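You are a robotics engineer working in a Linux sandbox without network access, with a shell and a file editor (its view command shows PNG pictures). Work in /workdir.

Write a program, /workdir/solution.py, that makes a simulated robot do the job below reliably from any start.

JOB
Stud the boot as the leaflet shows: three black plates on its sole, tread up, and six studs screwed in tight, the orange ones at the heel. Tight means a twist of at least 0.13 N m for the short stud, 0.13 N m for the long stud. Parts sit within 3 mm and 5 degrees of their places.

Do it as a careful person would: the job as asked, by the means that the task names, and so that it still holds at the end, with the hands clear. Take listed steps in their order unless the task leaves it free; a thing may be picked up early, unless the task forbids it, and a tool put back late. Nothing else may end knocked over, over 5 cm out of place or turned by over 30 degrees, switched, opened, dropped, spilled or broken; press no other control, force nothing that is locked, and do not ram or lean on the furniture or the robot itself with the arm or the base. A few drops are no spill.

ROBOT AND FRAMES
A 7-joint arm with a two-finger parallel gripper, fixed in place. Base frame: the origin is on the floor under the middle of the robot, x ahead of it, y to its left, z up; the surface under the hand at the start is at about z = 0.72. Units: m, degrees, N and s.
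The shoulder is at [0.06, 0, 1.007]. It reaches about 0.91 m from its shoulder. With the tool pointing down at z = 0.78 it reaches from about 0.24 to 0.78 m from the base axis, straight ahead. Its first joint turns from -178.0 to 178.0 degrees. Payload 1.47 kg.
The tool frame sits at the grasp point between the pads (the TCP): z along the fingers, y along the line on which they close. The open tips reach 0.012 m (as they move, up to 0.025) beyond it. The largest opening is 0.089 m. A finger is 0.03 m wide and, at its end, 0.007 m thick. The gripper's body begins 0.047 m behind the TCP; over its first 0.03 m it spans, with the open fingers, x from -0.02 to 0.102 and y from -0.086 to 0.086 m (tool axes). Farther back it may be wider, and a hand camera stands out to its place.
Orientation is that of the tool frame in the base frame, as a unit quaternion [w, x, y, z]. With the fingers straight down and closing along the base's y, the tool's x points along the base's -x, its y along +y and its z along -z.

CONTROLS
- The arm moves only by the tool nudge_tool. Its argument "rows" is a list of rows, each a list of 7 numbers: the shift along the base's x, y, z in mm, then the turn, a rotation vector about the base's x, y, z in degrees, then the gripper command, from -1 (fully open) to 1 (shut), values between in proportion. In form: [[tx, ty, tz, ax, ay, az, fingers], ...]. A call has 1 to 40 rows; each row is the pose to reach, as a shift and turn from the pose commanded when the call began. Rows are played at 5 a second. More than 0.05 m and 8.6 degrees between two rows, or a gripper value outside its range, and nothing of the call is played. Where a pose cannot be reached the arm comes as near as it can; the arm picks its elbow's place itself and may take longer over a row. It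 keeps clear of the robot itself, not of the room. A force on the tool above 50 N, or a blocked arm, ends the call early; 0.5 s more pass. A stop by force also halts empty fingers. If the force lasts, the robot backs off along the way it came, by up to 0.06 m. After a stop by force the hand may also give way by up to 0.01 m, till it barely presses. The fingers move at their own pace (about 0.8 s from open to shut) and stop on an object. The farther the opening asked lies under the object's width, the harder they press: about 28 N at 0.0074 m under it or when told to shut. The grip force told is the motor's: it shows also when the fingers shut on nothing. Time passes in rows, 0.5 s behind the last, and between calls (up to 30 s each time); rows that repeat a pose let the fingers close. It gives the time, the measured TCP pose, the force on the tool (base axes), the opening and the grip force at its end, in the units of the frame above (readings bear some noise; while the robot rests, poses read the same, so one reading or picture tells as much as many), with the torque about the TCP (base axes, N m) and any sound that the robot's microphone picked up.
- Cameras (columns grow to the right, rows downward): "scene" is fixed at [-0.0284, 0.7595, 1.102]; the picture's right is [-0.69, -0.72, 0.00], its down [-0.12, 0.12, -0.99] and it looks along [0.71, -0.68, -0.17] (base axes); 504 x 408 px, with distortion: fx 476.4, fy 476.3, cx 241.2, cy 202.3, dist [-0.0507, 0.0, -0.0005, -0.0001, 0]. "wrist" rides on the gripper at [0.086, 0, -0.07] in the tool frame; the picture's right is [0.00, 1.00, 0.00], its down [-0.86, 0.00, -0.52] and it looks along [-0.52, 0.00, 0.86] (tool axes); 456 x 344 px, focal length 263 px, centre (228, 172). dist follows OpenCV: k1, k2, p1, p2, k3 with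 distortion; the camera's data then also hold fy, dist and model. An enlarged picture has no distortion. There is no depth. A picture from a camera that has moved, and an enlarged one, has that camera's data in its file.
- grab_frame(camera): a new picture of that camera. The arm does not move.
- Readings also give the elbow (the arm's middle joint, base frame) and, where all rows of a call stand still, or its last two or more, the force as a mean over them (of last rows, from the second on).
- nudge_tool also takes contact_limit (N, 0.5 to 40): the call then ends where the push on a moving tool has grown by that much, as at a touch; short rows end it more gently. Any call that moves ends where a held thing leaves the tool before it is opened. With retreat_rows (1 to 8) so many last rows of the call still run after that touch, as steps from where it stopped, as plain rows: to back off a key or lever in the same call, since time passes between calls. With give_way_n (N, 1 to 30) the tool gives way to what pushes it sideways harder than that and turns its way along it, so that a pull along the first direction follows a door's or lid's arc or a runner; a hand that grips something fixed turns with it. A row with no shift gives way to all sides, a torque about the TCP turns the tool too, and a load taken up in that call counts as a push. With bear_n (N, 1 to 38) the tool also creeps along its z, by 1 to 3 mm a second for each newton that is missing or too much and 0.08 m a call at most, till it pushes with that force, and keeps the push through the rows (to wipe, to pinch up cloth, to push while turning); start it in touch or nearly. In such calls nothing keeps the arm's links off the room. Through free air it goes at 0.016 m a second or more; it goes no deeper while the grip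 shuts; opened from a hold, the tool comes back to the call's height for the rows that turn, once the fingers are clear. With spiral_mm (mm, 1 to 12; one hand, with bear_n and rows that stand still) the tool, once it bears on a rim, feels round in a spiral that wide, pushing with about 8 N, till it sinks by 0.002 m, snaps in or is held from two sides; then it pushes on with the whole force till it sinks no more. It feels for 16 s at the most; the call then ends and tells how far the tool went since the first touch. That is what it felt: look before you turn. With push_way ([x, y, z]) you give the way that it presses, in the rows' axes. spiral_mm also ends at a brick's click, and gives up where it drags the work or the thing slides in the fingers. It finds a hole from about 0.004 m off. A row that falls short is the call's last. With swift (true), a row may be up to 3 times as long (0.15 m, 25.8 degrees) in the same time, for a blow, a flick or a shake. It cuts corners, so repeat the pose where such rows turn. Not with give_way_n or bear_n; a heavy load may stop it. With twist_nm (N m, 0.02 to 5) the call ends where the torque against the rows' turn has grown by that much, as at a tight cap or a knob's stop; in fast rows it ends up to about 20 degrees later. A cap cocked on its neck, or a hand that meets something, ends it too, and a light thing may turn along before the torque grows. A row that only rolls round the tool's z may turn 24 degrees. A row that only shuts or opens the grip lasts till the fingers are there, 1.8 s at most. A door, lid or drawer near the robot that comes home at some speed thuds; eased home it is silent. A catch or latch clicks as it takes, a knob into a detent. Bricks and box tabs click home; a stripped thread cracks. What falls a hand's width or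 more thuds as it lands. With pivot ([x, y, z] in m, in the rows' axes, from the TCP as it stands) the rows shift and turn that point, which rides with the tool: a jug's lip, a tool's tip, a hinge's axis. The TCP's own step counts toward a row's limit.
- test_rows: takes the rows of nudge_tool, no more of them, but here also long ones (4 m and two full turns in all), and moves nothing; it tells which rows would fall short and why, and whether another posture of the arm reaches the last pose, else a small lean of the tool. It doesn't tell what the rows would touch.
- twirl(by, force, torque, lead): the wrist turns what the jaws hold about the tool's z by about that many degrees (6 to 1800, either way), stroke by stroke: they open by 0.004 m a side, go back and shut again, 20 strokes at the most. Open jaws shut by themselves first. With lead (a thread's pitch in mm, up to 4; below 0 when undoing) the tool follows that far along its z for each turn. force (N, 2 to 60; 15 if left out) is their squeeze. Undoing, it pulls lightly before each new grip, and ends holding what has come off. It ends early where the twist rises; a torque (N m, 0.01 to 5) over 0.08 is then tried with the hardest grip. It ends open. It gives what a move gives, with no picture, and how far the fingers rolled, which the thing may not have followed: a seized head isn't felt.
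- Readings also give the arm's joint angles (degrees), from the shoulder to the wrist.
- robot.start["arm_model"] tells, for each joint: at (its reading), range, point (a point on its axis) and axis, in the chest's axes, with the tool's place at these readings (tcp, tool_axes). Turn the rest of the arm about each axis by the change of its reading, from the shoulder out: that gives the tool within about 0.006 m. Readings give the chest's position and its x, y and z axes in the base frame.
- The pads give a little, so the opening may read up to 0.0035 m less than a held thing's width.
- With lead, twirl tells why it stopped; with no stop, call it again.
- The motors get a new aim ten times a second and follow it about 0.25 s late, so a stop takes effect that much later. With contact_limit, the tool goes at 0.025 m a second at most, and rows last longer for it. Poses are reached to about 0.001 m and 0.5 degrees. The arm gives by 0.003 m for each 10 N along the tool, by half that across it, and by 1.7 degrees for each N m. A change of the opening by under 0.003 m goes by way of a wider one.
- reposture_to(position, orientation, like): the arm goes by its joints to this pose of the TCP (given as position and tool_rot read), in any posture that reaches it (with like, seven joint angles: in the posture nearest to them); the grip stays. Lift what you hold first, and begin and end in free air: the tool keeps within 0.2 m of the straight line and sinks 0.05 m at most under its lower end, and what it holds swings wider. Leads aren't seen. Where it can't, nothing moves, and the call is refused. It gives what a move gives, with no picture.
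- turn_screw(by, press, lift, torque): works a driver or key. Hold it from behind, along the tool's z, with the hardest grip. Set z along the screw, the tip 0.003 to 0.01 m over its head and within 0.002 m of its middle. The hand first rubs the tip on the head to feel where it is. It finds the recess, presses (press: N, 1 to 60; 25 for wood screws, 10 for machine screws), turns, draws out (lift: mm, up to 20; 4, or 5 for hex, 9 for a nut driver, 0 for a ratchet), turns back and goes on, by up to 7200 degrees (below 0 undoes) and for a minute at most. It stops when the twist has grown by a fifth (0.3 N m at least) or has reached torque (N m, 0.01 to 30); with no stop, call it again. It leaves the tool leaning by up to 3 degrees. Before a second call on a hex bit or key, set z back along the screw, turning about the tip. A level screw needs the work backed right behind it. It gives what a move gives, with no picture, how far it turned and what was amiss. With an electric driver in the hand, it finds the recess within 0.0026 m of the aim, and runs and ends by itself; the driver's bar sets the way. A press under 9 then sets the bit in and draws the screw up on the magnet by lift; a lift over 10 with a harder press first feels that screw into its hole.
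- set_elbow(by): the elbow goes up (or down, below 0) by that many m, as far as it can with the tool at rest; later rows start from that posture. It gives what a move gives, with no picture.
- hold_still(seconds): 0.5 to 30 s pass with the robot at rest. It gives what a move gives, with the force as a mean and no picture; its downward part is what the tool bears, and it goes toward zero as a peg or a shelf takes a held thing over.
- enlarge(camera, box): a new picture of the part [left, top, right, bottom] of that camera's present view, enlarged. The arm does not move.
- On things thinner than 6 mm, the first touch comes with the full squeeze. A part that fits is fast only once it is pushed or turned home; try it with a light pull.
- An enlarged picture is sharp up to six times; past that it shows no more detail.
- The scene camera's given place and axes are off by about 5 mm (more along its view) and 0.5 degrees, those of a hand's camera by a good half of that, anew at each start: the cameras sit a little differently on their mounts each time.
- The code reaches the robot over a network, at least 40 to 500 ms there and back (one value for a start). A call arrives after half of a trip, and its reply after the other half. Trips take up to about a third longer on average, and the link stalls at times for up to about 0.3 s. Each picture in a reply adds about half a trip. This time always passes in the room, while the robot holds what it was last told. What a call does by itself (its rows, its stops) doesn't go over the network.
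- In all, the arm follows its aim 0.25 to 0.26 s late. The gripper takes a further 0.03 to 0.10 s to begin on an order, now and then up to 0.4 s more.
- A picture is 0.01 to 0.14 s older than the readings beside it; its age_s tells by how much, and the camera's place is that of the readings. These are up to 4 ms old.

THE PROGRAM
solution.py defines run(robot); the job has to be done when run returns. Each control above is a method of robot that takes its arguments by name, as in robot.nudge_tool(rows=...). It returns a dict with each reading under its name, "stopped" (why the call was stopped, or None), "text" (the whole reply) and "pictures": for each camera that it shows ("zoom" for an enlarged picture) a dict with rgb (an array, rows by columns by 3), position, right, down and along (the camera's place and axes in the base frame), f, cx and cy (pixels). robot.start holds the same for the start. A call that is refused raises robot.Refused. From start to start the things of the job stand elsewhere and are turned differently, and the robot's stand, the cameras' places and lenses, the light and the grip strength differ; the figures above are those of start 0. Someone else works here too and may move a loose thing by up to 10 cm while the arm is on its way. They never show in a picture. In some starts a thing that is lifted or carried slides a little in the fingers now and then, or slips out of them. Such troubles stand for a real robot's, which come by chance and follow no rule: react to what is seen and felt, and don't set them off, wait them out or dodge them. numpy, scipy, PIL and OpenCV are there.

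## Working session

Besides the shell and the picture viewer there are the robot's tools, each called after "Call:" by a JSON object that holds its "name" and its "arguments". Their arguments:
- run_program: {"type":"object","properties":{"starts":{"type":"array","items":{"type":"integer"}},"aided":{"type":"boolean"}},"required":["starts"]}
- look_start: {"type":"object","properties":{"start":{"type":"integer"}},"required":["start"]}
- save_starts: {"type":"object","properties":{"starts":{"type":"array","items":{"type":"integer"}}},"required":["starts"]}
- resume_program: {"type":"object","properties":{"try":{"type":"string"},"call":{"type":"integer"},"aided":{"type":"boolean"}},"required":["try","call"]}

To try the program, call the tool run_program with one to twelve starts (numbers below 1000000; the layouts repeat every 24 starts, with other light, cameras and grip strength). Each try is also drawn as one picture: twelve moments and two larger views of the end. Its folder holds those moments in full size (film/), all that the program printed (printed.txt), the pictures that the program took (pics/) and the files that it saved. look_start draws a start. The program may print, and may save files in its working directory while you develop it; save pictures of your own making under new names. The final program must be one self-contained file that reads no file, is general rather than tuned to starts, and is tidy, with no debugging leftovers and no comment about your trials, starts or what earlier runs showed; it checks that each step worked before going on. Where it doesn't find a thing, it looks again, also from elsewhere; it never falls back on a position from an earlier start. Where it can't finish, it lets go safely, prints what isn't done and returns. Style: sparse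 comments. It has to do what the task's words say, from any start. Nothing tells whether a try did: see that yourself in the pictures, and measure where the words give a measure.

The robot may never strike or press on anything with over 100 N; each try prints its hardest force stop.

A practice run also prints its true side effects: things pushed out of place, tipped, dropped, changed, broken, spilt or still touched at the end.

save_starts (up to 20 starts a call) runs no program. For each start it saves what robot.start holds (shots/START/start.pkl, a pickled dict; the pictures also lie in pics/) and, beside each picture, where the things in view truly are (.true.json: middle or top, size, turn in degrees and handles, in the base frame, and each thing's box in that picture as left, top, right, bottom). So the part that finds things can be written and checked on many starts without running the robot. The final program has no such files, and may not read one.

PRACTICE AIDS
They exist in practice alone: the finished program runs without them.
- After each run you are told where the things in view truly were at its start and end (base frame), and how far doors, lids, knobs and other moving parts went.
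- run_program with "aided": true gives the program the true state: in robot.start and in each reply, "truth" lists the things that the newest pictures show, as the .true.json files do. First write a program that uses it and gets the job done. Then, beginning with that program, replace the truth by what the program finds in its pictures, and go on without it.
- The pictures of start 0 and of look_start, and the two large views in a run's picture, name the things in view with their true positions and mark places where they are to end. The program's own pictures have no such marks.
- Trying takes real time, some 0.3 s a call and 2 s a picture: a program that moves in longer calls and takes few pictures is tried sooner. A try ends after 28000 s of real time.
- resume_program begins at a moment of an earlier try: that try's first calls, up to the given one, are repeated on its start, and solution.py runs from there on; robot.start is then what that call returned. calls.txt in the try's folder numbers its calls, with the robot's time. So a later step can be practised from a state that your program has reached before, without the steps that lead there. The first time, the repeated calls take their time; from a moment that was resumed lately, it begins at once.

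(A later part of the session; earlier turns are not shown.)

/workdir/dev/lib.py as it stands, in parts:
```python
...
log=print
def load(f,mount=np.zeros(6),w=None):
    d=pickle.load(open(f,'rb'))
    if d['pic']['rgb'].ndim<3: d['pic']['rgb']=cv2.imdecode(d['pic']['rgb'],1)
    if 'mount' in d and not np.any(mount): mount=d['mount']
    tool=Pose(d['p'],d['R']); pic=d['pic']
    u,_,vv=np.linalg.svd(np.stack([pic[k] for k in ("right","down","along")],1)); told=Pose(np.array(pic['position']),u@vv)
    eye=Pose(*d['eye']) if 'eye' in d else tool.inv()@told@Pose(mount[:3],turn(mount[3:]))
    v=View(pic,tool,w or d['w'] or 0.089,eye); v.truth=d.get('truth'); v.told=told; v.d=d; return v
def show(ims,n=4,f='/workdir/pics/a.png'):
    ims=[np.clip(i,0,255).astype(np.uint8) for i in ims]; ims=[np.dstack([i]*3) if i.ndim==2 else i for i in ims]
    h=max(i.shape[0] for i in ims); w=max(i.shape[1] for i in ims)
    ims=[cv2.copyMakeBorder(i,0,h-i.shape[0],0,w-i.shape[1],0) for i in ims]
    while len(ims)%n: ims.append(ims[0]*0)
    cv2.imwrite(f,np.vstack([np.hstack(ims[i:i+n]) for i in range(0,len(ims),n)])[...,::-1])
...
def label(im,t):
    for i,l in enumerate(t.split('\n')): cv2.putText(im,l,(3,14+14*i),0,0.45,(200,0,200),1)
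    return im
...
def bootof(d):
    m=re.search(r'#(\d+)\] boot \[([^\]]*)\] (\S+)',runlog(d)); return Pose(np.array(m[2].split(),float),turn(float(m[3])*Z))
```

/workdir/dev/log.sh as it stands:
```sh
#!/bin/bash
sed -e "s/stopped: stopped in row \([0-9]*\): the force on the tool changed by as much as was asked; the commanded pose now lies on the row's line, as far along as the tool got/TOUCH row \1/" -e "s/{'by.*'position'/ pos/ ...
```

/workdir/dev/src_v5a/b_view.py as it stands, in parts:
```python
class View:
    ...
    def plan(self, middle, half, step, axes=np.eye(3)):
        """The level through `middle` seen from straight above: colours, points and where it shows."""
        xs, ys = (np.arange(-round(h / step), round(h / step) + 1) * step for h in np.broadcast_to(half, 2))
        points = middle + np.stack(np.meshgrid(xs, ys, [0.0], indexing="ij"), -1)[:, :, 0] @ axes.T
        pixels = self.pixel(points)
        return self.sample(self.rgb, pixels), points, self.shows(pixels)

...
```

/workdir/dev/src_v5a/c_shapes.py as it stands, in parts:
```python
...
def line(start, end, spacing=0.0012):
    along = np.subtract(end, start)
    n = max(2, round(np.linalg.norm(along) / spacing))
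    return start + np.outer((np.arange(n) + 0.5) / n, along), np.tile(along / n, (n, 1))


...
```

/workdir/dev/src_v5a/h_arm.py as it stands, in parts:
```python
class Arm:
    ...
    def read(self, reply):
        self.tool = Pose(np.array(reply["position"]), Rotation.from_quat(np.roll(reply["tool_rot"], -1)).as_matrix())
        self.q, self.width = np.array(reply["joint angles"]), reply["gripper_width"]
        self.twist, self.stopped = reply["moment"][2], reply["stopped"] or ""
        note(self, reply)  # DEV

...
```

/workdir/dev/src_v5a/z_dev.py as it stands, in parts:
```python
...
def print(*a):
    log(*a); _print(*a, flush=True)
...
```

```bash
cd /workdir; L(){ bash dev/log.sh runs/022_start$1 | grep -v -E "settle|stopped:" | awk -v a=$2 -v b=$3 '{t=$2+0; if(t>=a&&t<=b) print}' | cut -c1-170 | head -$4; }; echo 24; L 24 436 490 14; echo 26; L 26 760 1160 60; echo 28; L 28 104 330 34; echo 28b; L 28 1540 1600 20
```

```text
24
[ 438 #69] DROP ball plate 0.5 from [ 30. 165. 269.] to [([10, 165, 16], 180, 135.0)]
[ 438 #69] Trouble: the ball plate slipped out
[ 444 #71] inspect [-74.3 249.8 25. ] ('toe plate', 0, [-74.7, 239.8, 25. ]), 87)
[ 444 #72] inspect [ 19.7 175.8 25. ] ('ball plate', 168, [ 8.7, 165.8, 24.4]), -138)
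[ 444 #72] shove ball plate t168 [ 8.7 165.8 24.4] [-41.6 171.7 58. ] [ 2.4 171.6 58. ] 45 [ 31. 50. 1. 74. -38. 85. 135.]
[ 474 #73] inspect [ 52.7 165.4 24.7] None
[ 483 #75] inspect [-73.8 251.1 25. ] ('toe plate', 0, [-74.2, 239.9, 25. ]), 87)
[ 483 #76] inspect [ 20.2 177.1 25. ] ('ball plate', 168, [ 9.2, 166. , 24.5]), -138)
[ 483 #76] shove ball plate t168 [ 9.2 166. 24.5] [-43. 171.1 62. ] [ 1. 171.1 62. ] 45 [ 30. 32. 2. 105. -56. 60. 129.]
26
[ 762 #124] DROP toe plate 0.68 from [-39. 95. 255.] to [([-105, 90, 22], 170, -87.0)]
[ 762 #124] Trouble: the toe plate slipped out
[ 770 #126] inspect [127.6 167.5 25. ] ('ball plate', 0, [134.3, 167.4, 15. ]), 76)
[ 770 #127] inspect [-106.4 95.5 25. ] ('toe plate', 168, [-105.1, 92.2, 25.7]), -176)
[ 770 #127] grasp toe plate t168 [-105.1 92.2 25.7] cost 20.2 w38 play 4.5 slant 145 lean 47 z -10.8 [ 27. 16. -3. 131. -134. 18. -30.]
[ 785 #128] inspect [-105.1 92.2 25.7] None
[ 797 #130] inspect [127.5 165.6 25. ] ('ball plate', 0, [134.6, 166.6, 15. ]), 76)
[ 797 #131] inspect [-102.5 95.6 25. ] ('toe plate', 167, [-104.5, 92.1, 26. ]), -175)
[ 797 #131] grasp toe plate t167 [-104.5 92.1 26. ] cost 20.2 w38 play 4.5 slant 145 lean 48 z -10.8 [ 27. 16. -3. 131. -134. 19. -29.]
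[ 811 #132] inspect [-104.5 92.1 26. ] None
[ 821 #134] inspect [128.7 168.2 25. ] ('ball plate', 0, [135. , 166.9, 15. ]), 76)
[ 821 #135] inspect [-103.3 96.2 25. ] ('toe plate', 167, [-104.8, 92.3, 25.7]), -176)
[ 821 #135] grasp toe plate t167 [-104.8 92.3 25.7] cost 20.2 w38 play 4.5 slant 145 lean 48 z -9.8 [ 27. 16. -3. 131. -134. 19. -30.]
[ 835 #136] inspect [-104.8 92.3 25.7] None
[ 845 #138] inspect [126.5 166. 25. ] ('ball plate', 0, [134.6, 166.3, 15. ]), 76)
[ 845 #139] inspect [-105.5 96. 25. ] ('toe plate', 168, [-105.3, 91.7, 25.5]), -176)
[ 845 #139] grasp toe plate t168 [-105.3 91.7 25.5] cost 20.2 w38 play 4.5 slant 145 lean 47 z -10.8 [ 27. 16. -3. 131. -133. 18. -31.]
[ 860 #140] inspect [-105.3 91.7 25.5] None
[ 871 #142] inspect [126.5 167.5 25. ] ('ball plate', 0, [134.1, 167.2, 15. ]), 76)
[ 871 #143] inspect [-113.5 95.5 25. ] ('toe plate', 168, [-105.3, 92.3, 25.6]), -176)
[ 871 #143] grasp toe plate t168 [-105.3 92.3 25.6] cost 20.2 w38 play 4.5 slant 145 lean 47 z -8.8 [ 27. 16. -3. 131. -134. 19. -30.]
[ 887 #144] inspect [-105.3 92.3 25.6] None
[ 897 #146] inspect [128.1 165.3 25. ] ('ball plate', 0, [134.7, 166.8, 15. ]), 76)
[ 897 #147] inspect [-107.9 95.3 25. ] ('toe plate', 167, [-105. , 92.1, 26.1]), -175)
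[ 897 #147] grasp toe plate t167 [-105. 92.1 26.1] cost 20.1 w38 play 4.5 slant 145 lean 48 z -7.8 [ 28. 16. -3. 132. -135. 19. -29.]
[ 910 #148] inspect [-105. 92.1 26.1] None
[ 921 #150] inspect [127.8 167.5 25. ] ('ball plate', 0, [134.6, 166.6, 15. ]), 76)
[ 921 #151] inspect [-110.2 95.5 25. ] ('toe plate', 168, [-105.2, 91.6, 25.4]), -176)
[ 921 #151] grasp toe plate t168 [-105.2 91.6 25.4] cost 20.2 w38 play 4.5 slant 145 lean 47 z -10.8 [ 27. 16. -3. 131. -133. 18. -31.]
[ 937 #152] inspect [-105.2 91.6 25.4] None
[ 947 #154] inspect [127.5 165.2 25. ] ('ball plate', 0, [134.5, 166.1, 15. ]), 76)
[ 947 #155] inspect [-106.5 95.2 25. ] ('toe plate', 168, [-105.3, 91.8, 25.6]), -176)
[ 947 #155] grasp toe plate t168 [-105.3 91.8 25.6] cost 20.2 w38 play 4.5 slant 145 lean 47 z -10.8 [ 27. 16. -3. 131. -133. 19. -30.]
[ 962 #156] inspect [-105.3 91.8 25.6] None
[ 962 #156] Trouble: the toe plate could not be lined up
[ 971 #158] inspect [127.7 166.8 25. ] ('ball plate', 0, [134.7, 166.4, 15. ]), 76)
[ 971 #159] inspect [-106.3 94.8 25. ] ('toe plate', 167, [-104.9, 91.6, 25.8]), -176)
[ 971 #159] grasp toe plate t167 [-104.9 91.6 25.8] cost 20.2 w38 play 4.5 slant 145 lean 48 z -7.8 [ 27. 16. -3. 132. -134. 19. -29.]
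[ 986 #160] inspect [-104.9 91.6 25.8] None
[ 996 #162] inspect [128.6 165.6 25. ] ('ball plate', 0, [134.8, 166. , 15. ]), 76)
[ 996 #163] inspect [-101.4 95.6 25. ] ('toe plate', 167, [-104.9, 91.7, 25.9]), -176)
[ 996 #163] grasp toe plate t167 [-104.9 91.7 25.9] cost 20.2 w38 play 4.5 slant 145 lean 48 z -10.8 [ 27. 16. -3. 131. -134. 19. -30.]
[ 1011 #164] inspect [-104.9 91.7 25.9] None
[ 1020 #166] inspect [126.7 167.1 25. ] ('ball plate', 0, [134.2, 166.6, 15. ]), 76)
[ 1020 #167] inspect [-111.3 95.1 25. ] ('toe plate', 168, [-105.2, 91.7, 25.4]), -176)
[ 1020 #167] grasp toe plate t168 [-105.2 91.7 25.4] cost 20.1 w38 play 4.5 slant 145 lean 47 z -8.8 [ 27. 16. -3. 132. -132. 19. -31.]
[ 1035 #168] inspect [-105.2 91.7 25.4] None
[ 1047 #170] inspect [128.2 168.5 25. ] ('ball plate', 0, [134.2, 166.8, 15. ]), 76)
[ 1047 #171] inspect [-103.8 96.5 25. ] ('toe plate', 168, [-105.2, 91.7, 25.4]), -176)
[ 1047 #171] grasp toe plate t168 [-105.2 91.7 25.4] cost 20.2 w38 play 4.5 slant 145 lean 47 z -10.8 [ 27. 17. -3. 131. -133. 18. -31.]
[ 1062 #172] inspect [-105.2 91.7 25.4] None
[ 1073 #174] inspect [128.1 166.3 25. ] ('ball plate', 0, [134.4, 167.4, 15. ]), 76)
[ 1073 #175] inspect [-103.9 96.3 25. ] ('toe plate', 167, [-105.1, 92.5, 25.9]), -175)
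[ 1073 #175] grasp toe plate t167 [-105.1 92.5 25.9] cost 20.2 w38 play 4.5 slant 145 lean 48 z -7.8 [ 27. 16. -3. 132. -134. 19. -29.]
[ 1086 #176] inspect [-105.1 92.5 25.9] None
[ 1096 #178] inspect [127.2 165.8 25. ] ('ball plate', 0, [135.2, 166.6, 15. ]), 76)
[ 1096 #179] inspect [-98.8 95.8 25. ] ('toe plate', 167, [-104.7, 91.8, 25.7]), -176)
[ 1096 #179] grasp toe plate t167 [-104.7 91.8 25.7] cost 20.2 w38 play 4.5 slant 145 lean 48 z -10.8 [ 27. 16. -3. 131. -134. 18. -30.]
[ 1111 #180] inspect [-104.7 91.8 25.7] None
[ 1121 #182] inspect [128.1 166.6 25. ] ('ball plate', 0, [134.3, 166.6, 15. ]), 76)
28
[ 106 #17] DROP heel plate 0.02 from [ 6. 248. 100.] to [([7, 243, 26], 0, 4.0)]
[ 106 #17] Trouble: the heel plate slipped out
[ 115 #19] inspect [ 82.9 237.9 25. ] ('ball plate', 0, [ 84.2, 238. , 25. ]), 90)
[ 115 #20] inspect [-75.1 249.9 25. ] ('toe plate', 0, [-75.7, 240. , 25. ]), 88)
[ 115 #21] inspect [ 6.9 239.9 25. ] ('heel plate', 0, [ 5.5, 243.2, 27. ]), 93)
[ 115 #21] grasp heel plate t0 [ 5.5 243.2 27. ] cost 1.3 w46 play 4.5 slant 0 lean 0 z -1.5 [ 25. 37. -0. 91. 0. 53. -68.]
[ 129 #22] inspect [ 5.5 243.2 27. ] ('heel plate', 0, [ 6.2, 242.9, 25. ]), 94)
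[ 129 #22] grasp heel plate t0 [ 6.2 242.9 25. ] cost 0.8 w46 play 4.5 slant 0 lean 0 z -1.5 [ 25. 37. -0. 91. 0. 52. -68.]
[ 144 #22] at grasp [ 0.2 0.4 -0.2] width 0.0459
[ 148 #23] in hand [ 0.4 -0.3 -0.5] [-1. -0.1 0.1] [160.07 0.85] 0.0459
[ 148 #23] carry seat [ -0.2 101.6 201.6] 1 [12. 17. -0. 96. 1. 67. 12.]
[ 151 #23] sound/odd: ['heard: thud']
[ 151 #23] Trouble: the heel plate slipped out
[ 158 #25] inspect [-73.4 248. 25. ] ('toe plate', 0, [-75.1, 239.9, 25. ]), 88)
[ 158 #26] inspect [ 84.6 224. 25. ] ('ball plate', 0, [ 85.5, 238. , 25. ]), 91)
[ 158 #27] inspect [128.6 332. 25. ] None
[ 158 #28] inspect [-133.4 326. 25. ] None
[ 190 #29] inspect [ -25. -125. 190.] None
[ 190 #30] inspect [-25. -75. 190.] None
[ 190 #31] inspect [-25. -25. 190.] None
[ 190 #32] inspect [-25. 25. 190.] None
[ 190 #33] inspect [-25. 75. 190.] None
[ 190 #34] inspect [-25. 125. 190.] None
[ 190 #35] inspect [ 25. -125. 190.] None
[ 190 #36] inspect [ 25. -75. 190.] None
[ 190 #37] inspect [ 25. -25. 190.] None
[ 190 #38] inspect [ 25. 25. 190.] None
[ 190 #39] inspect [ 25. 75. 190.] None
[ 190 #40] inspect [ 25. 125. 190.] None
[ 243 #42] inspect [-151.8 57.1 25. ] None
[ 243 #43] inspect [-149.8 -0.9 25. ] None
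[ 243 #44] inspect [-67.8 539.1 25. ] None
[ 243 #45] inspect [-147.8 325.1 25. ] None
[ 279 #47] inspect [ -24.2 -311.6 25. ] None
28b
[ 1540 #232] sound/odd: ['heard: thud']
[ 1545 #232] DROP ball plate 0.57 from [ 98. 180. 288.] to [([100, 178, 16], 0, -29.0)]
[ 1545 #232] Trouble: the ball plate slipped out
[ 1556 #234] inspect [ 98.9 187.8 25. ] ('ball plate', 0, [100.2, 177.3, 15. ]), 61)
[ 1556 #235] inspect [-75.1 249.8 25. ] ('toe plate', 0, [-75.1, 239.6, 25. ]), 88)
[ 1556 #236] inspect [ 56.9 259.8 25. ] ('heel plate', 24, [ 55.7, 260.5, 25.4]), 92)
[ 1556 #236] grasp ball plate t0 [100.2 177.3 15. ] cost 3.7 w82 play 4.5 slant 5 lean 5 z 2.5 [ 17. 61. 0. 51. 4. 72. -136.]
[ 1572 #236] no way [ 29. -12. 4. 135. -19. 30. 35.] [ 17. 61. 0. 51. 4. 72. -136.] False True
[ 1577 #236] no way [ 33. -16. 1. 126. -16. 41. 31.] [ 17. 61. 0. 51. 4. 72. -136.] False True
[ 1581 #236] no way [ 33. -16. 2. 116. -14. 52. 28.] [ 17. 61. 0. 51. 4. 72. -136.] False True
[ 1586 #236] Trouble: there is no clear way
[ 1586 #236] grasp ball plate t0 [100.2 177.3 15. ] cost 6.7 w82 play 4.5 slant 5 lean 5 z 2.5 [ 17. 61. 0. 51. 4. 72. -136.]
[ 1588 #236] no way [ 33. -14. 2. 102. -12. 64. 25.] [ 17. 61. 0. 51. 4. 72. -136.] False True
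[ 1593 #236] no way [ 33. -9. 3. 85. -12. 76. 24.] [ 17. 61. 0. 51. 4. 72. -136.] False True
[ 1598 #236] no way [ 33. 0. 4. 62. -12. 90. 21.] [ 17. 61. 0. 51. 4. 72. -136.] False False
[ 1600 #236] Trouble: there is no clear way
[ 1600 #236] grasp ball plate t0 [100.2 177.3 15. ] cost 9.7 w82 play 4.5 slant 5 lean 5 z 2.5 [ 17. 61. 0. 51. 4. 72. -136.]
```

```bash
cd /workdir; L(){ bash dev/log.sh runs/022_start$1 | grep -v -E "settle|stopped:" | awk -v a=$2 -v b=$3 '{t=$2+0; if(t>=a&&t<=b) print}' | cut -c1-170 | head -$4; }; echo 29; L 29 100 330 44; echo 34; L 34 620 700 16; echo 38; L 38 590 700 26; echo 43; L 43 330 430 24; grep -h "inspect" runs/022_start*/log.txt | grep -E "plate', (8[0-9]|9[0-9])," | cut -c1-140 | wc -l
```

```text
29
[ 104 #17] DROP heel plate 0.68 from [ 32. 209. 269.] to [([12, 213, 25], 13, -31.0)]
[ 104 #17] Trouble: the heel plate slipped out
[ 113 #19] inspect [-74.3 246.8 25. ] ('toe plate', 0, [-74.6, 240.4, 25. ]), 88)
[ 113 #20] inspect [ 85.7 238.8 25. ] ('ball plate', 0, [ 87.1, 238.5, 25. ]), 88)
[ 113 #21] inspect [ 13.7 212.8 25. ] ('heel plate', 12, [ 12. , 213.8, 23.5]), 58)
[ 113 #21] grasp heel plate t12 [ 12. 213.8 23.5] cost 1.3 w46 play 4.5 slant -10 lean 7 z 1.4 [ 18. 37. 0. 91. 6. 56. -45.]
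[ 132 #22] inspect [ 12. 213.8 23.5] None
[ 143 #24] inspect [-74.7 248.9 25. ] ('toe plate', 0, [-74.8, 240. , 25. ]), 88)
[ 143 #25] inspect [ 85.3 240.9 25. ] ('ball plate', 1, [ 86.6, 238.3, 25. ]), 88)
[ 143 #26] inspect [ 13.3 210.9 25. ] ('heel plate', 12, [ 11.7, 213.6, 23.6]), 58)
[ 143 #26] grasp heel plate t12 [ 11.7 213.6 23.6] cost 1.3 w46 play 4.5 slant -10 lean 7 z 1.4 [ 18. 37. 0. 91. 6. 56. -45.]
[ 164 #27] inspect [ 11.7 213.6 23.6] None
[ 175 #29] inspect [-74.6 249.4 25. ] ('toe plate', 0, [-74.7, 240.4, 25. ]), 88)
[ 175 #30] inspect [ 85.4 239.4 25. ] ('ball plate', 1, [ 86.6, 238.8, 25. ]), 88)
[ 175 #31] inspect [ 13.4 211.4 25. ] ('heel plate', 13, [ 11.7, 214. , 23.6]), 58)
[ 175 #31] grasp heel plate t13 [ 11.7 214. 23.6] cost 1.3 w46 play 4.5 slant -10 lean 7 z 1.4 [ 18. 37. 0. 91. 7. 56. -45.]
[ 194 #32] inspect [ 11.7 214. 23.6] None
[ 205 #34] inspect [-74.4 246.7 25. ] ('toe plate', 0, [-74.6, 240.6, 25. ]), 88)
[ 205 #35] inspect [ 85.6 242.7 25. ] ('ball plate', 0, [ 86.9, 238.9, 25. ]), 88)
[ 205 #36] inspect [ 13.6 212.7 25. ] ('heel plate', 13, [ 11.8, 214.2, 24. ]), 58)
[ 205 #36] grasp heel plate t13 [ 11.8 214.2 24. ] cost 1.6 w46 play 4.5 slant -15 lean 8 z 1.4 [ 19. 40. 0. 85. 3. 63. -42.]
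[ 224 #37] inspect [ 11.8 214.2 24. ] None
[ 234 #39] inspect [-74.2 244.4 25. ] ('toe plate', 0, [-74.8, 239.9, 25. ]), 88)
[ 234 #40] inspect [ 85.8 242.4 25. ] ('ball plate', 0, [ 86.7, 238. , 25. ]), 88)
[ 234 #41] inspect [ 13.8 212.4 25. ] ('heel plate', 12, [ 11.7, 213.4, 23.6]), 58)
[ 234 #41] grasp heel plate t12 [ 11.7 213.4 23.6] cost 1.6 w46 play 4.5 slant -15 lean 8 z 1.4 [ 19. 40. 0. 86. 2. 62. -42.]
[ 251 #42] inspect [ 11.7 213.4 23.6] None
[ 261 #44] inspect [-74.8 249.9 25. ] ('toe plate', 0, [-75.3, 240.3, 25. ]), 88)
[ 261 #45] inspect [ 85.2 239.9 25. ] ('ball plate', 1, [ 86. , 238.7, 25. ]), 88)
[ 261 #46] inspect [ 13.2 211.9 25. ] ('heel plate', 13, [ 11.2, 214. , 23.8]), 58)
[ 261 #46] grasp heel plate t13 [ 11.2 214. 23.8] cost 1.6 w46 play 4.5 slant -15 lean 8 z 1.4 [ 19. 40. 0. 85. 3. 63. -42.]
[ 280 #47] inspect [ 11.2 214. 23.8] None
[ 290 #49] inspect [-75.4 249.7 25. ] ('toe plate', 0, [-75. , 240.3, 25. ]), 88)
[ 290 #50] inspect [ 84.6 235.7 25. ] ('ball plate', 1, [ 86.4, 238.7, 25. ]), 88)
[ 290 #51] inspect [ 12.6 211.7 25. ] ('heel plate', 13, [ 11.4, 213.9, 23.9]), 58)
[ 290 #51] grasp heel plate t13 [ 11.4 213.9 23.9] cost 1.6 w46 play 4.5 slant -15 lean 8 z 1.4 [ 19. 40. 0. 86. 3. 62. -42.]
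[ 308 #52] inspect [ 11.4 213.9 23.9] None
[ 318 #54] inspect [-75.6 249.4 25. ] ('toe plate', 0, [-75.3, 240.5, 25. ]), 88)
[ 318 #55] inspect [ 84.4 241.4 25. ] ('ball plate', 1, [ 85.9, 238.9, 25. ]), 88)
[ 318 #56] inspect [ 12.4 213.4 25. ] ('heel plate', 13, [ 11.1, 214.1, 23.7]), 58)
[ 318 #56] grasp heel plate t13 [ 11.1 214.1 23.7] cost 1.6 w46 play 4.5 slant -15 lean 8 z 1.4 [ 19. 40. 0. 86. 3. 63. -42.]
34
[ 625 #70] DROP toe plate 0.87 from [-14. 1. 262.] to [([-12, 3, 191], 9, -157.0)]
[ 625 #70] Trouble: the toe plate slipped out
[ 633 #72] inspect [113.3 239.2 25. ] None
[ 633 #73] inspect [-90.7 239.2 25. ] None
[ 633 #74] inspect [-136.7 241.2 25. ] ('toe plate', 95, [-141.6, 259.5, 41.5]), -90)
[ 633 #74] shove toe plate t95 [-141.6 259.5 41.5] [-122.7 254.5 61.5] [-165.2 265.9 61.5] 0 [ 48. 40. 0. 82. 0. 58. -27.]
[ 669 #75] inspect [-184.2 271.3 41.6] None
[ 676 #77] inspect [113.2 238. 25. ] None
[ 676 #78] inspect [-90.8 238. 25. ] None
[ 676 #79] inspect [125.2 330. 25. ] None
[ 676 #80] inspect [-136.8 242. 25. ] ('toe plate', 95, [-141.6, 263.8, 41.9]), -90)
[ 676 #80] shove toe plate t95 [-141.6 263.8 41.9] [-122.4 268.9 62.5] [-165. 257.5 62.5] 0 [ 49. 42. 0. 78. 0. 59. 124.]
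38
[ 592 #80] DROP toe plate 0.59 from [ 48. 130. 251.] to [([50, 134, 29], 16, 21.0)]
[ 592 #80] Trouble: the toe plate slipped out
[ 600 #82] inspect [129.7 281.5 25. ] ('ball plate', 180, [138.6, 278. , 15. ]), -88)
[ 600 #83] inspect [ 37.7 163.5 25. ] ('ball plate', 18, [ 48. , 138.2, 28.2]), 112)
[ 609 #84] inspect [ -25. -125. 190.] None
[ 609 #85] inspect [-25. -75. 190.] None
[ 609 #86] inspect [-25. -25. 190.] None
[ 609 #87] inspect [-25. 25. 190.] None
[ 609 #88] inspect [-25. 75. 190.] None
[ 609 #89] inspect [-25. 125. 190.] None
[ 609 #90] inspect [ 25. -125. 190.] None
[ 609 #91] inspect [ 25. -75. 190.] None
[ 609 #92] inspect [ 25. -25. 190.] None
[ 609 #93] inspect [ 25. 25. 190.] None
[ 609 #94] inspect [ 25. 75. 190.] None
[ 609 #95] inspect [ 25. 125. 190.] None
[ 682 #101] Trouble: no toe plate was found
[ 687 #103] inspect [130.5 281.6 25. ] ('ball plate', 180, [139.1, 277.9, 15. ]), -88)
[ 687 #104] inspect [ 38.5 163.6 25. ] ('ball plate', 16, [ 48.6, 138.1, 27.1]), 112)
43
[ 353 #44] inspect [ 64.3 317.7 23.1] ('ball plate', 18, [ 80. , 294.2, 23.7]), 72)
[ 353 #44] grasp ball plate t18 [ 80. 294.2 23.7] cost 3.2 w38 play 4.5 slant 25 lean 23 z 4.1 [ 40. 67. 0. 45. -5. 45. -34.]
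[ 362 #45] inspect [ 80. 294.2 23.7] ('ball plate', 9, [ 80.1, 293.9, 20.4]), 73)
[ 362 #45] grasp ball plate t9 [ 80.1 293.9 20.4] cost 4.6 w38 play 4.5 slant 30 lean 23 z 4.0 [ 37. 71. -0. 38. 12. 50. -43.]
[ 369 #46] inspect [ 80.1 293.9 20.4] ('ball plate', 7, [ 80.4, 294. , 21.1]), 72)
[ 379 #46] at grasp [0.5 0. 0.1] width 0.0382
[ 381 #46] Trouble: the ball plate slipped out
[ 387 #48] inspect [ 78.5 283.5 25. ] ('ball plate', 0, [ 79.5, 287.6, 25. ]), 77)
[ 387 #49] inspect [-73.5 245.5 25. ] ('toe plate', 0, [-74.8, 239.8, 25. ]), 88)
[ 387 #49] grasp ball plate t0 [ 79.5 287.6 25. ] cost 6.5 w82 play 4.5 slant 55 lean 55 z 3.8 [ 49. 70. 1. 49. -67. 53. 101.]
[ 397 #50] inspect [ 79.5 287.6 25. ] ('ball plate', 8, [ 80.3, 287.5, 21. ]), 75)
[ 397 #50] grasp ball plate t8 [ 80.3 287.5 21. ] cost 5.1 w38 play 4.5 slant 35 lean 27 z 4.8 [ 35. 71. -1. 39. 23. 52. -51.]
[ 408 #51] inspect [ 80.3 287.5 21. ] ('ball plate', 10, [ 80. , 287.2, 21. ]), 75)
[ 408 #51] grasp ball plate t10 [ 80. 287.2 21. ] cost 4.3 w38 play 4.5 slant 30 lean 23 z 4.0 [ 37. 70. -0. 39. 13. 51. -46.]
[ 421 #51] at grasp [0.5 0.2 0.2] width 0.0384
[ 423 #51] Trouble: the ball plate slipped out
[ 429 #53] inspect [ 84.1 282.1 25. ] ('ball plate', 9, [ 85.8, 285.5, 22.2]), 78)
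[ 429 #54] inspect [-73.9 246.1 25. ] ('toe plate', 0, [-75.1, 239.9, 25. ]), 88)
[ 429 #54] shove ball plate t9 [ 85.8 285.5 22.2] [110.4 255.1 53.6] [ 79.3 286.2 53.6] 45 [ 39. 62. 2. 58. -56. 35. 80.]
62
```

```bash
cd /workdir; cat > /tmp/s.py <<'EOF'
exec(open('/workdir/dev/lib.py').read())
ims=[]
for a in sys.argv[1:]:
    r,s,n=a.split(':'); v=load(f'/workdir/runs/{r}_start{s}/v{int(n):03d}.pkl'); ims.append(label(np.ascontiguousarray(np.clip(255*(v.rgb/255)**0.7,0,255).astype(np.uint8)),a))
show(ims,3)
EOF
python3 /tmp/s.py 022:28:24 022:24:72 022:26:128 022:29:22 022:34:74 022:38:83 022:28:236 022:26:127 022:29:21
```

```text
(no output)
```

View /workdir/pics/a.png

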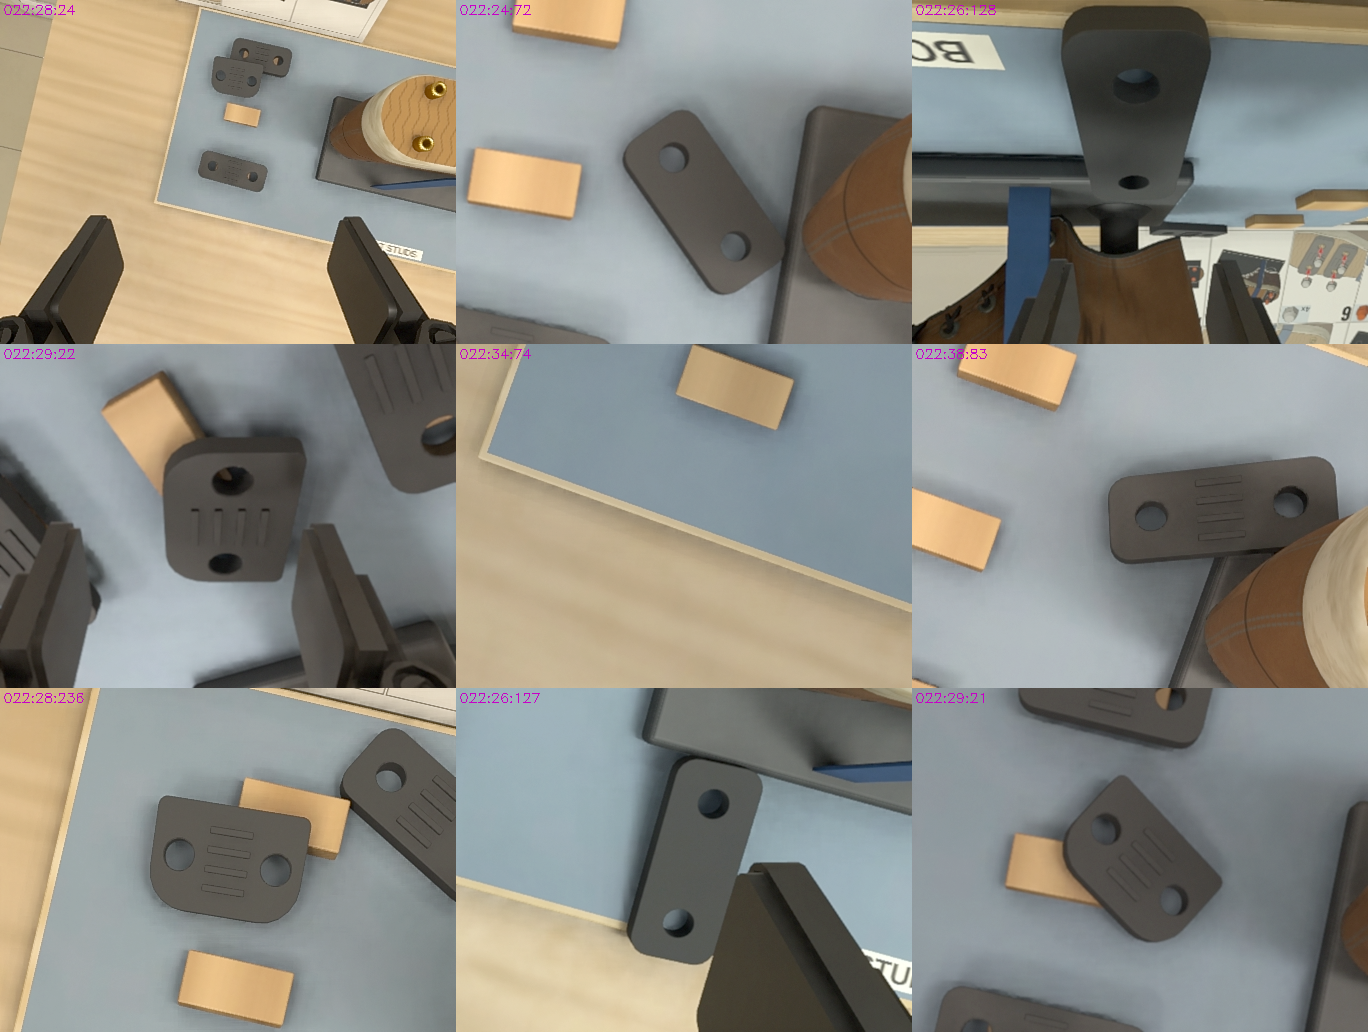

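```bash
cd /workdir; for d in runs/01[3-9]_start* runs/020_start*; do n=$(grep -c "slipped out" $d/printed.txt); [ $n -gt 0 ] && echo $d $(grep "slipped out" $d/printed.txt | cut -c1-80); done; echo; for d in runs/02[12]_start*; do python3 - $d <<'EOF'
import sys,re
L=open(sys.argv[1]+'/log.txt').read().splitlines()
for i,l in enumerate(L):
    if 'slipped out' in l and 'DROP' not in L[i-1]:
        prev=[x for x in L[:i] if ' grasp ' in x and 'at grasp' not in x][-1]
        print(sys.argv[1][5:],l[:60],'|',prev[:130])
EOF
done
cat > /tmp/s2.py <<'EOF'
exec(open('/workdir/dev/lib.py').read())
ims=[]
for s,n,z in ((24,72,0.011),(24,72,0.022),(26,127,0.022),(26,127,0.011)):
    d=f'/workdir/runs/022_start{s}'; v=load(f'{d}/v{n:03d}.pkl'); B=bootof(d)
    mid=np.array([0,0.13,z]) if s==24 else np.array([-0.06,0.09,z])
    rgb,pts,sh=v.plan(B@mid,0.06,0.00025,B.R); im=np.ascontiguousarray(np.clip(255*(rgb/255)**0.6,0,255).astype(np.uint8))
    for k in range(0,481,40): cv2.line(im,(k,0),(k,480),(255,0,0) if k==240 else (0,255,0),1); cv2.line(im,(0,k),(480,k),(255,0,0) if k==240 else (0,255,0),1)
    ims.append(label(im,f'{mid} rows=x cols=y 10mm'))
show(ims,2)
EOF
python3 /tmp/s2.py
```

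```text
runs/013_start0 raise Failed(f"the {shape.name} slipped out") <run_path>.Failed: the long stud slipped out
runs/014_start28 Trouble: the long stud slipped out
runs/015_start42 Trouble: the long stud slipped out
runs/019_start66 Trouble: the heel plate slipped out

021_start30 [   465 #83] Trouble: the toe plate slipped out | [   426 #81]  grasp toe plate t0 [-125.5  235.3   15. ] cost 2.3 w38 play 4.5 slant -5 lean 5 z 2.5 [ 31.  16.  -1. 127.   7.  34.
021_start35 [  1014 #153] Trouble: the long stud slipped out | [   996 #152]  grasp long stud t92 [ -42.6 -242.8   31.6] cost 12.5 w20 play 4.5 slant 100 lean 8 z -4.3 [ -30.   39.   -0.   85. 
022_start28 [   151 #23] Trouble: the heel plate slipped out | [   129 #22]  grasp heel plate t0 [  6.2 242.9  25. ] cost 0.8 w46 play 4.5 slant 0 lean 0 z -1.5 [ 25.  37.  -0.  91.   0.  52. -
022_start38 [   134 #23] Trouble: the heel plate slipped out | [   110 #22]  grasp heel plate t18 [ 20.2 227.7  24.1] cost 4.1 w67 play 4.5 slant 35 lean 18 z 0.8 [ 44.  58.   0.  57. -21.  61.
022_start43 [   381 #46] Trouble: the ball plate slipped out | [   362 #45]  grasp ball plate t9 [ 80.1 293.9  20.4] cost 4.6 w38 play 4.5 slant 30 lean 23 z 4.0 [ 37.  71.  -0.  38.  12.  50. 
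022_start43 [   423 #51] Trouble: the ball plate slipped out | [   408 #51]  grasp ball plate t10 [ 80.  287.2  21. ] cost 4.3 w38 play 4.5 slant 30 lean 23 z 4.0 [ 37.  70.  -0.  39.  13.  51.
```

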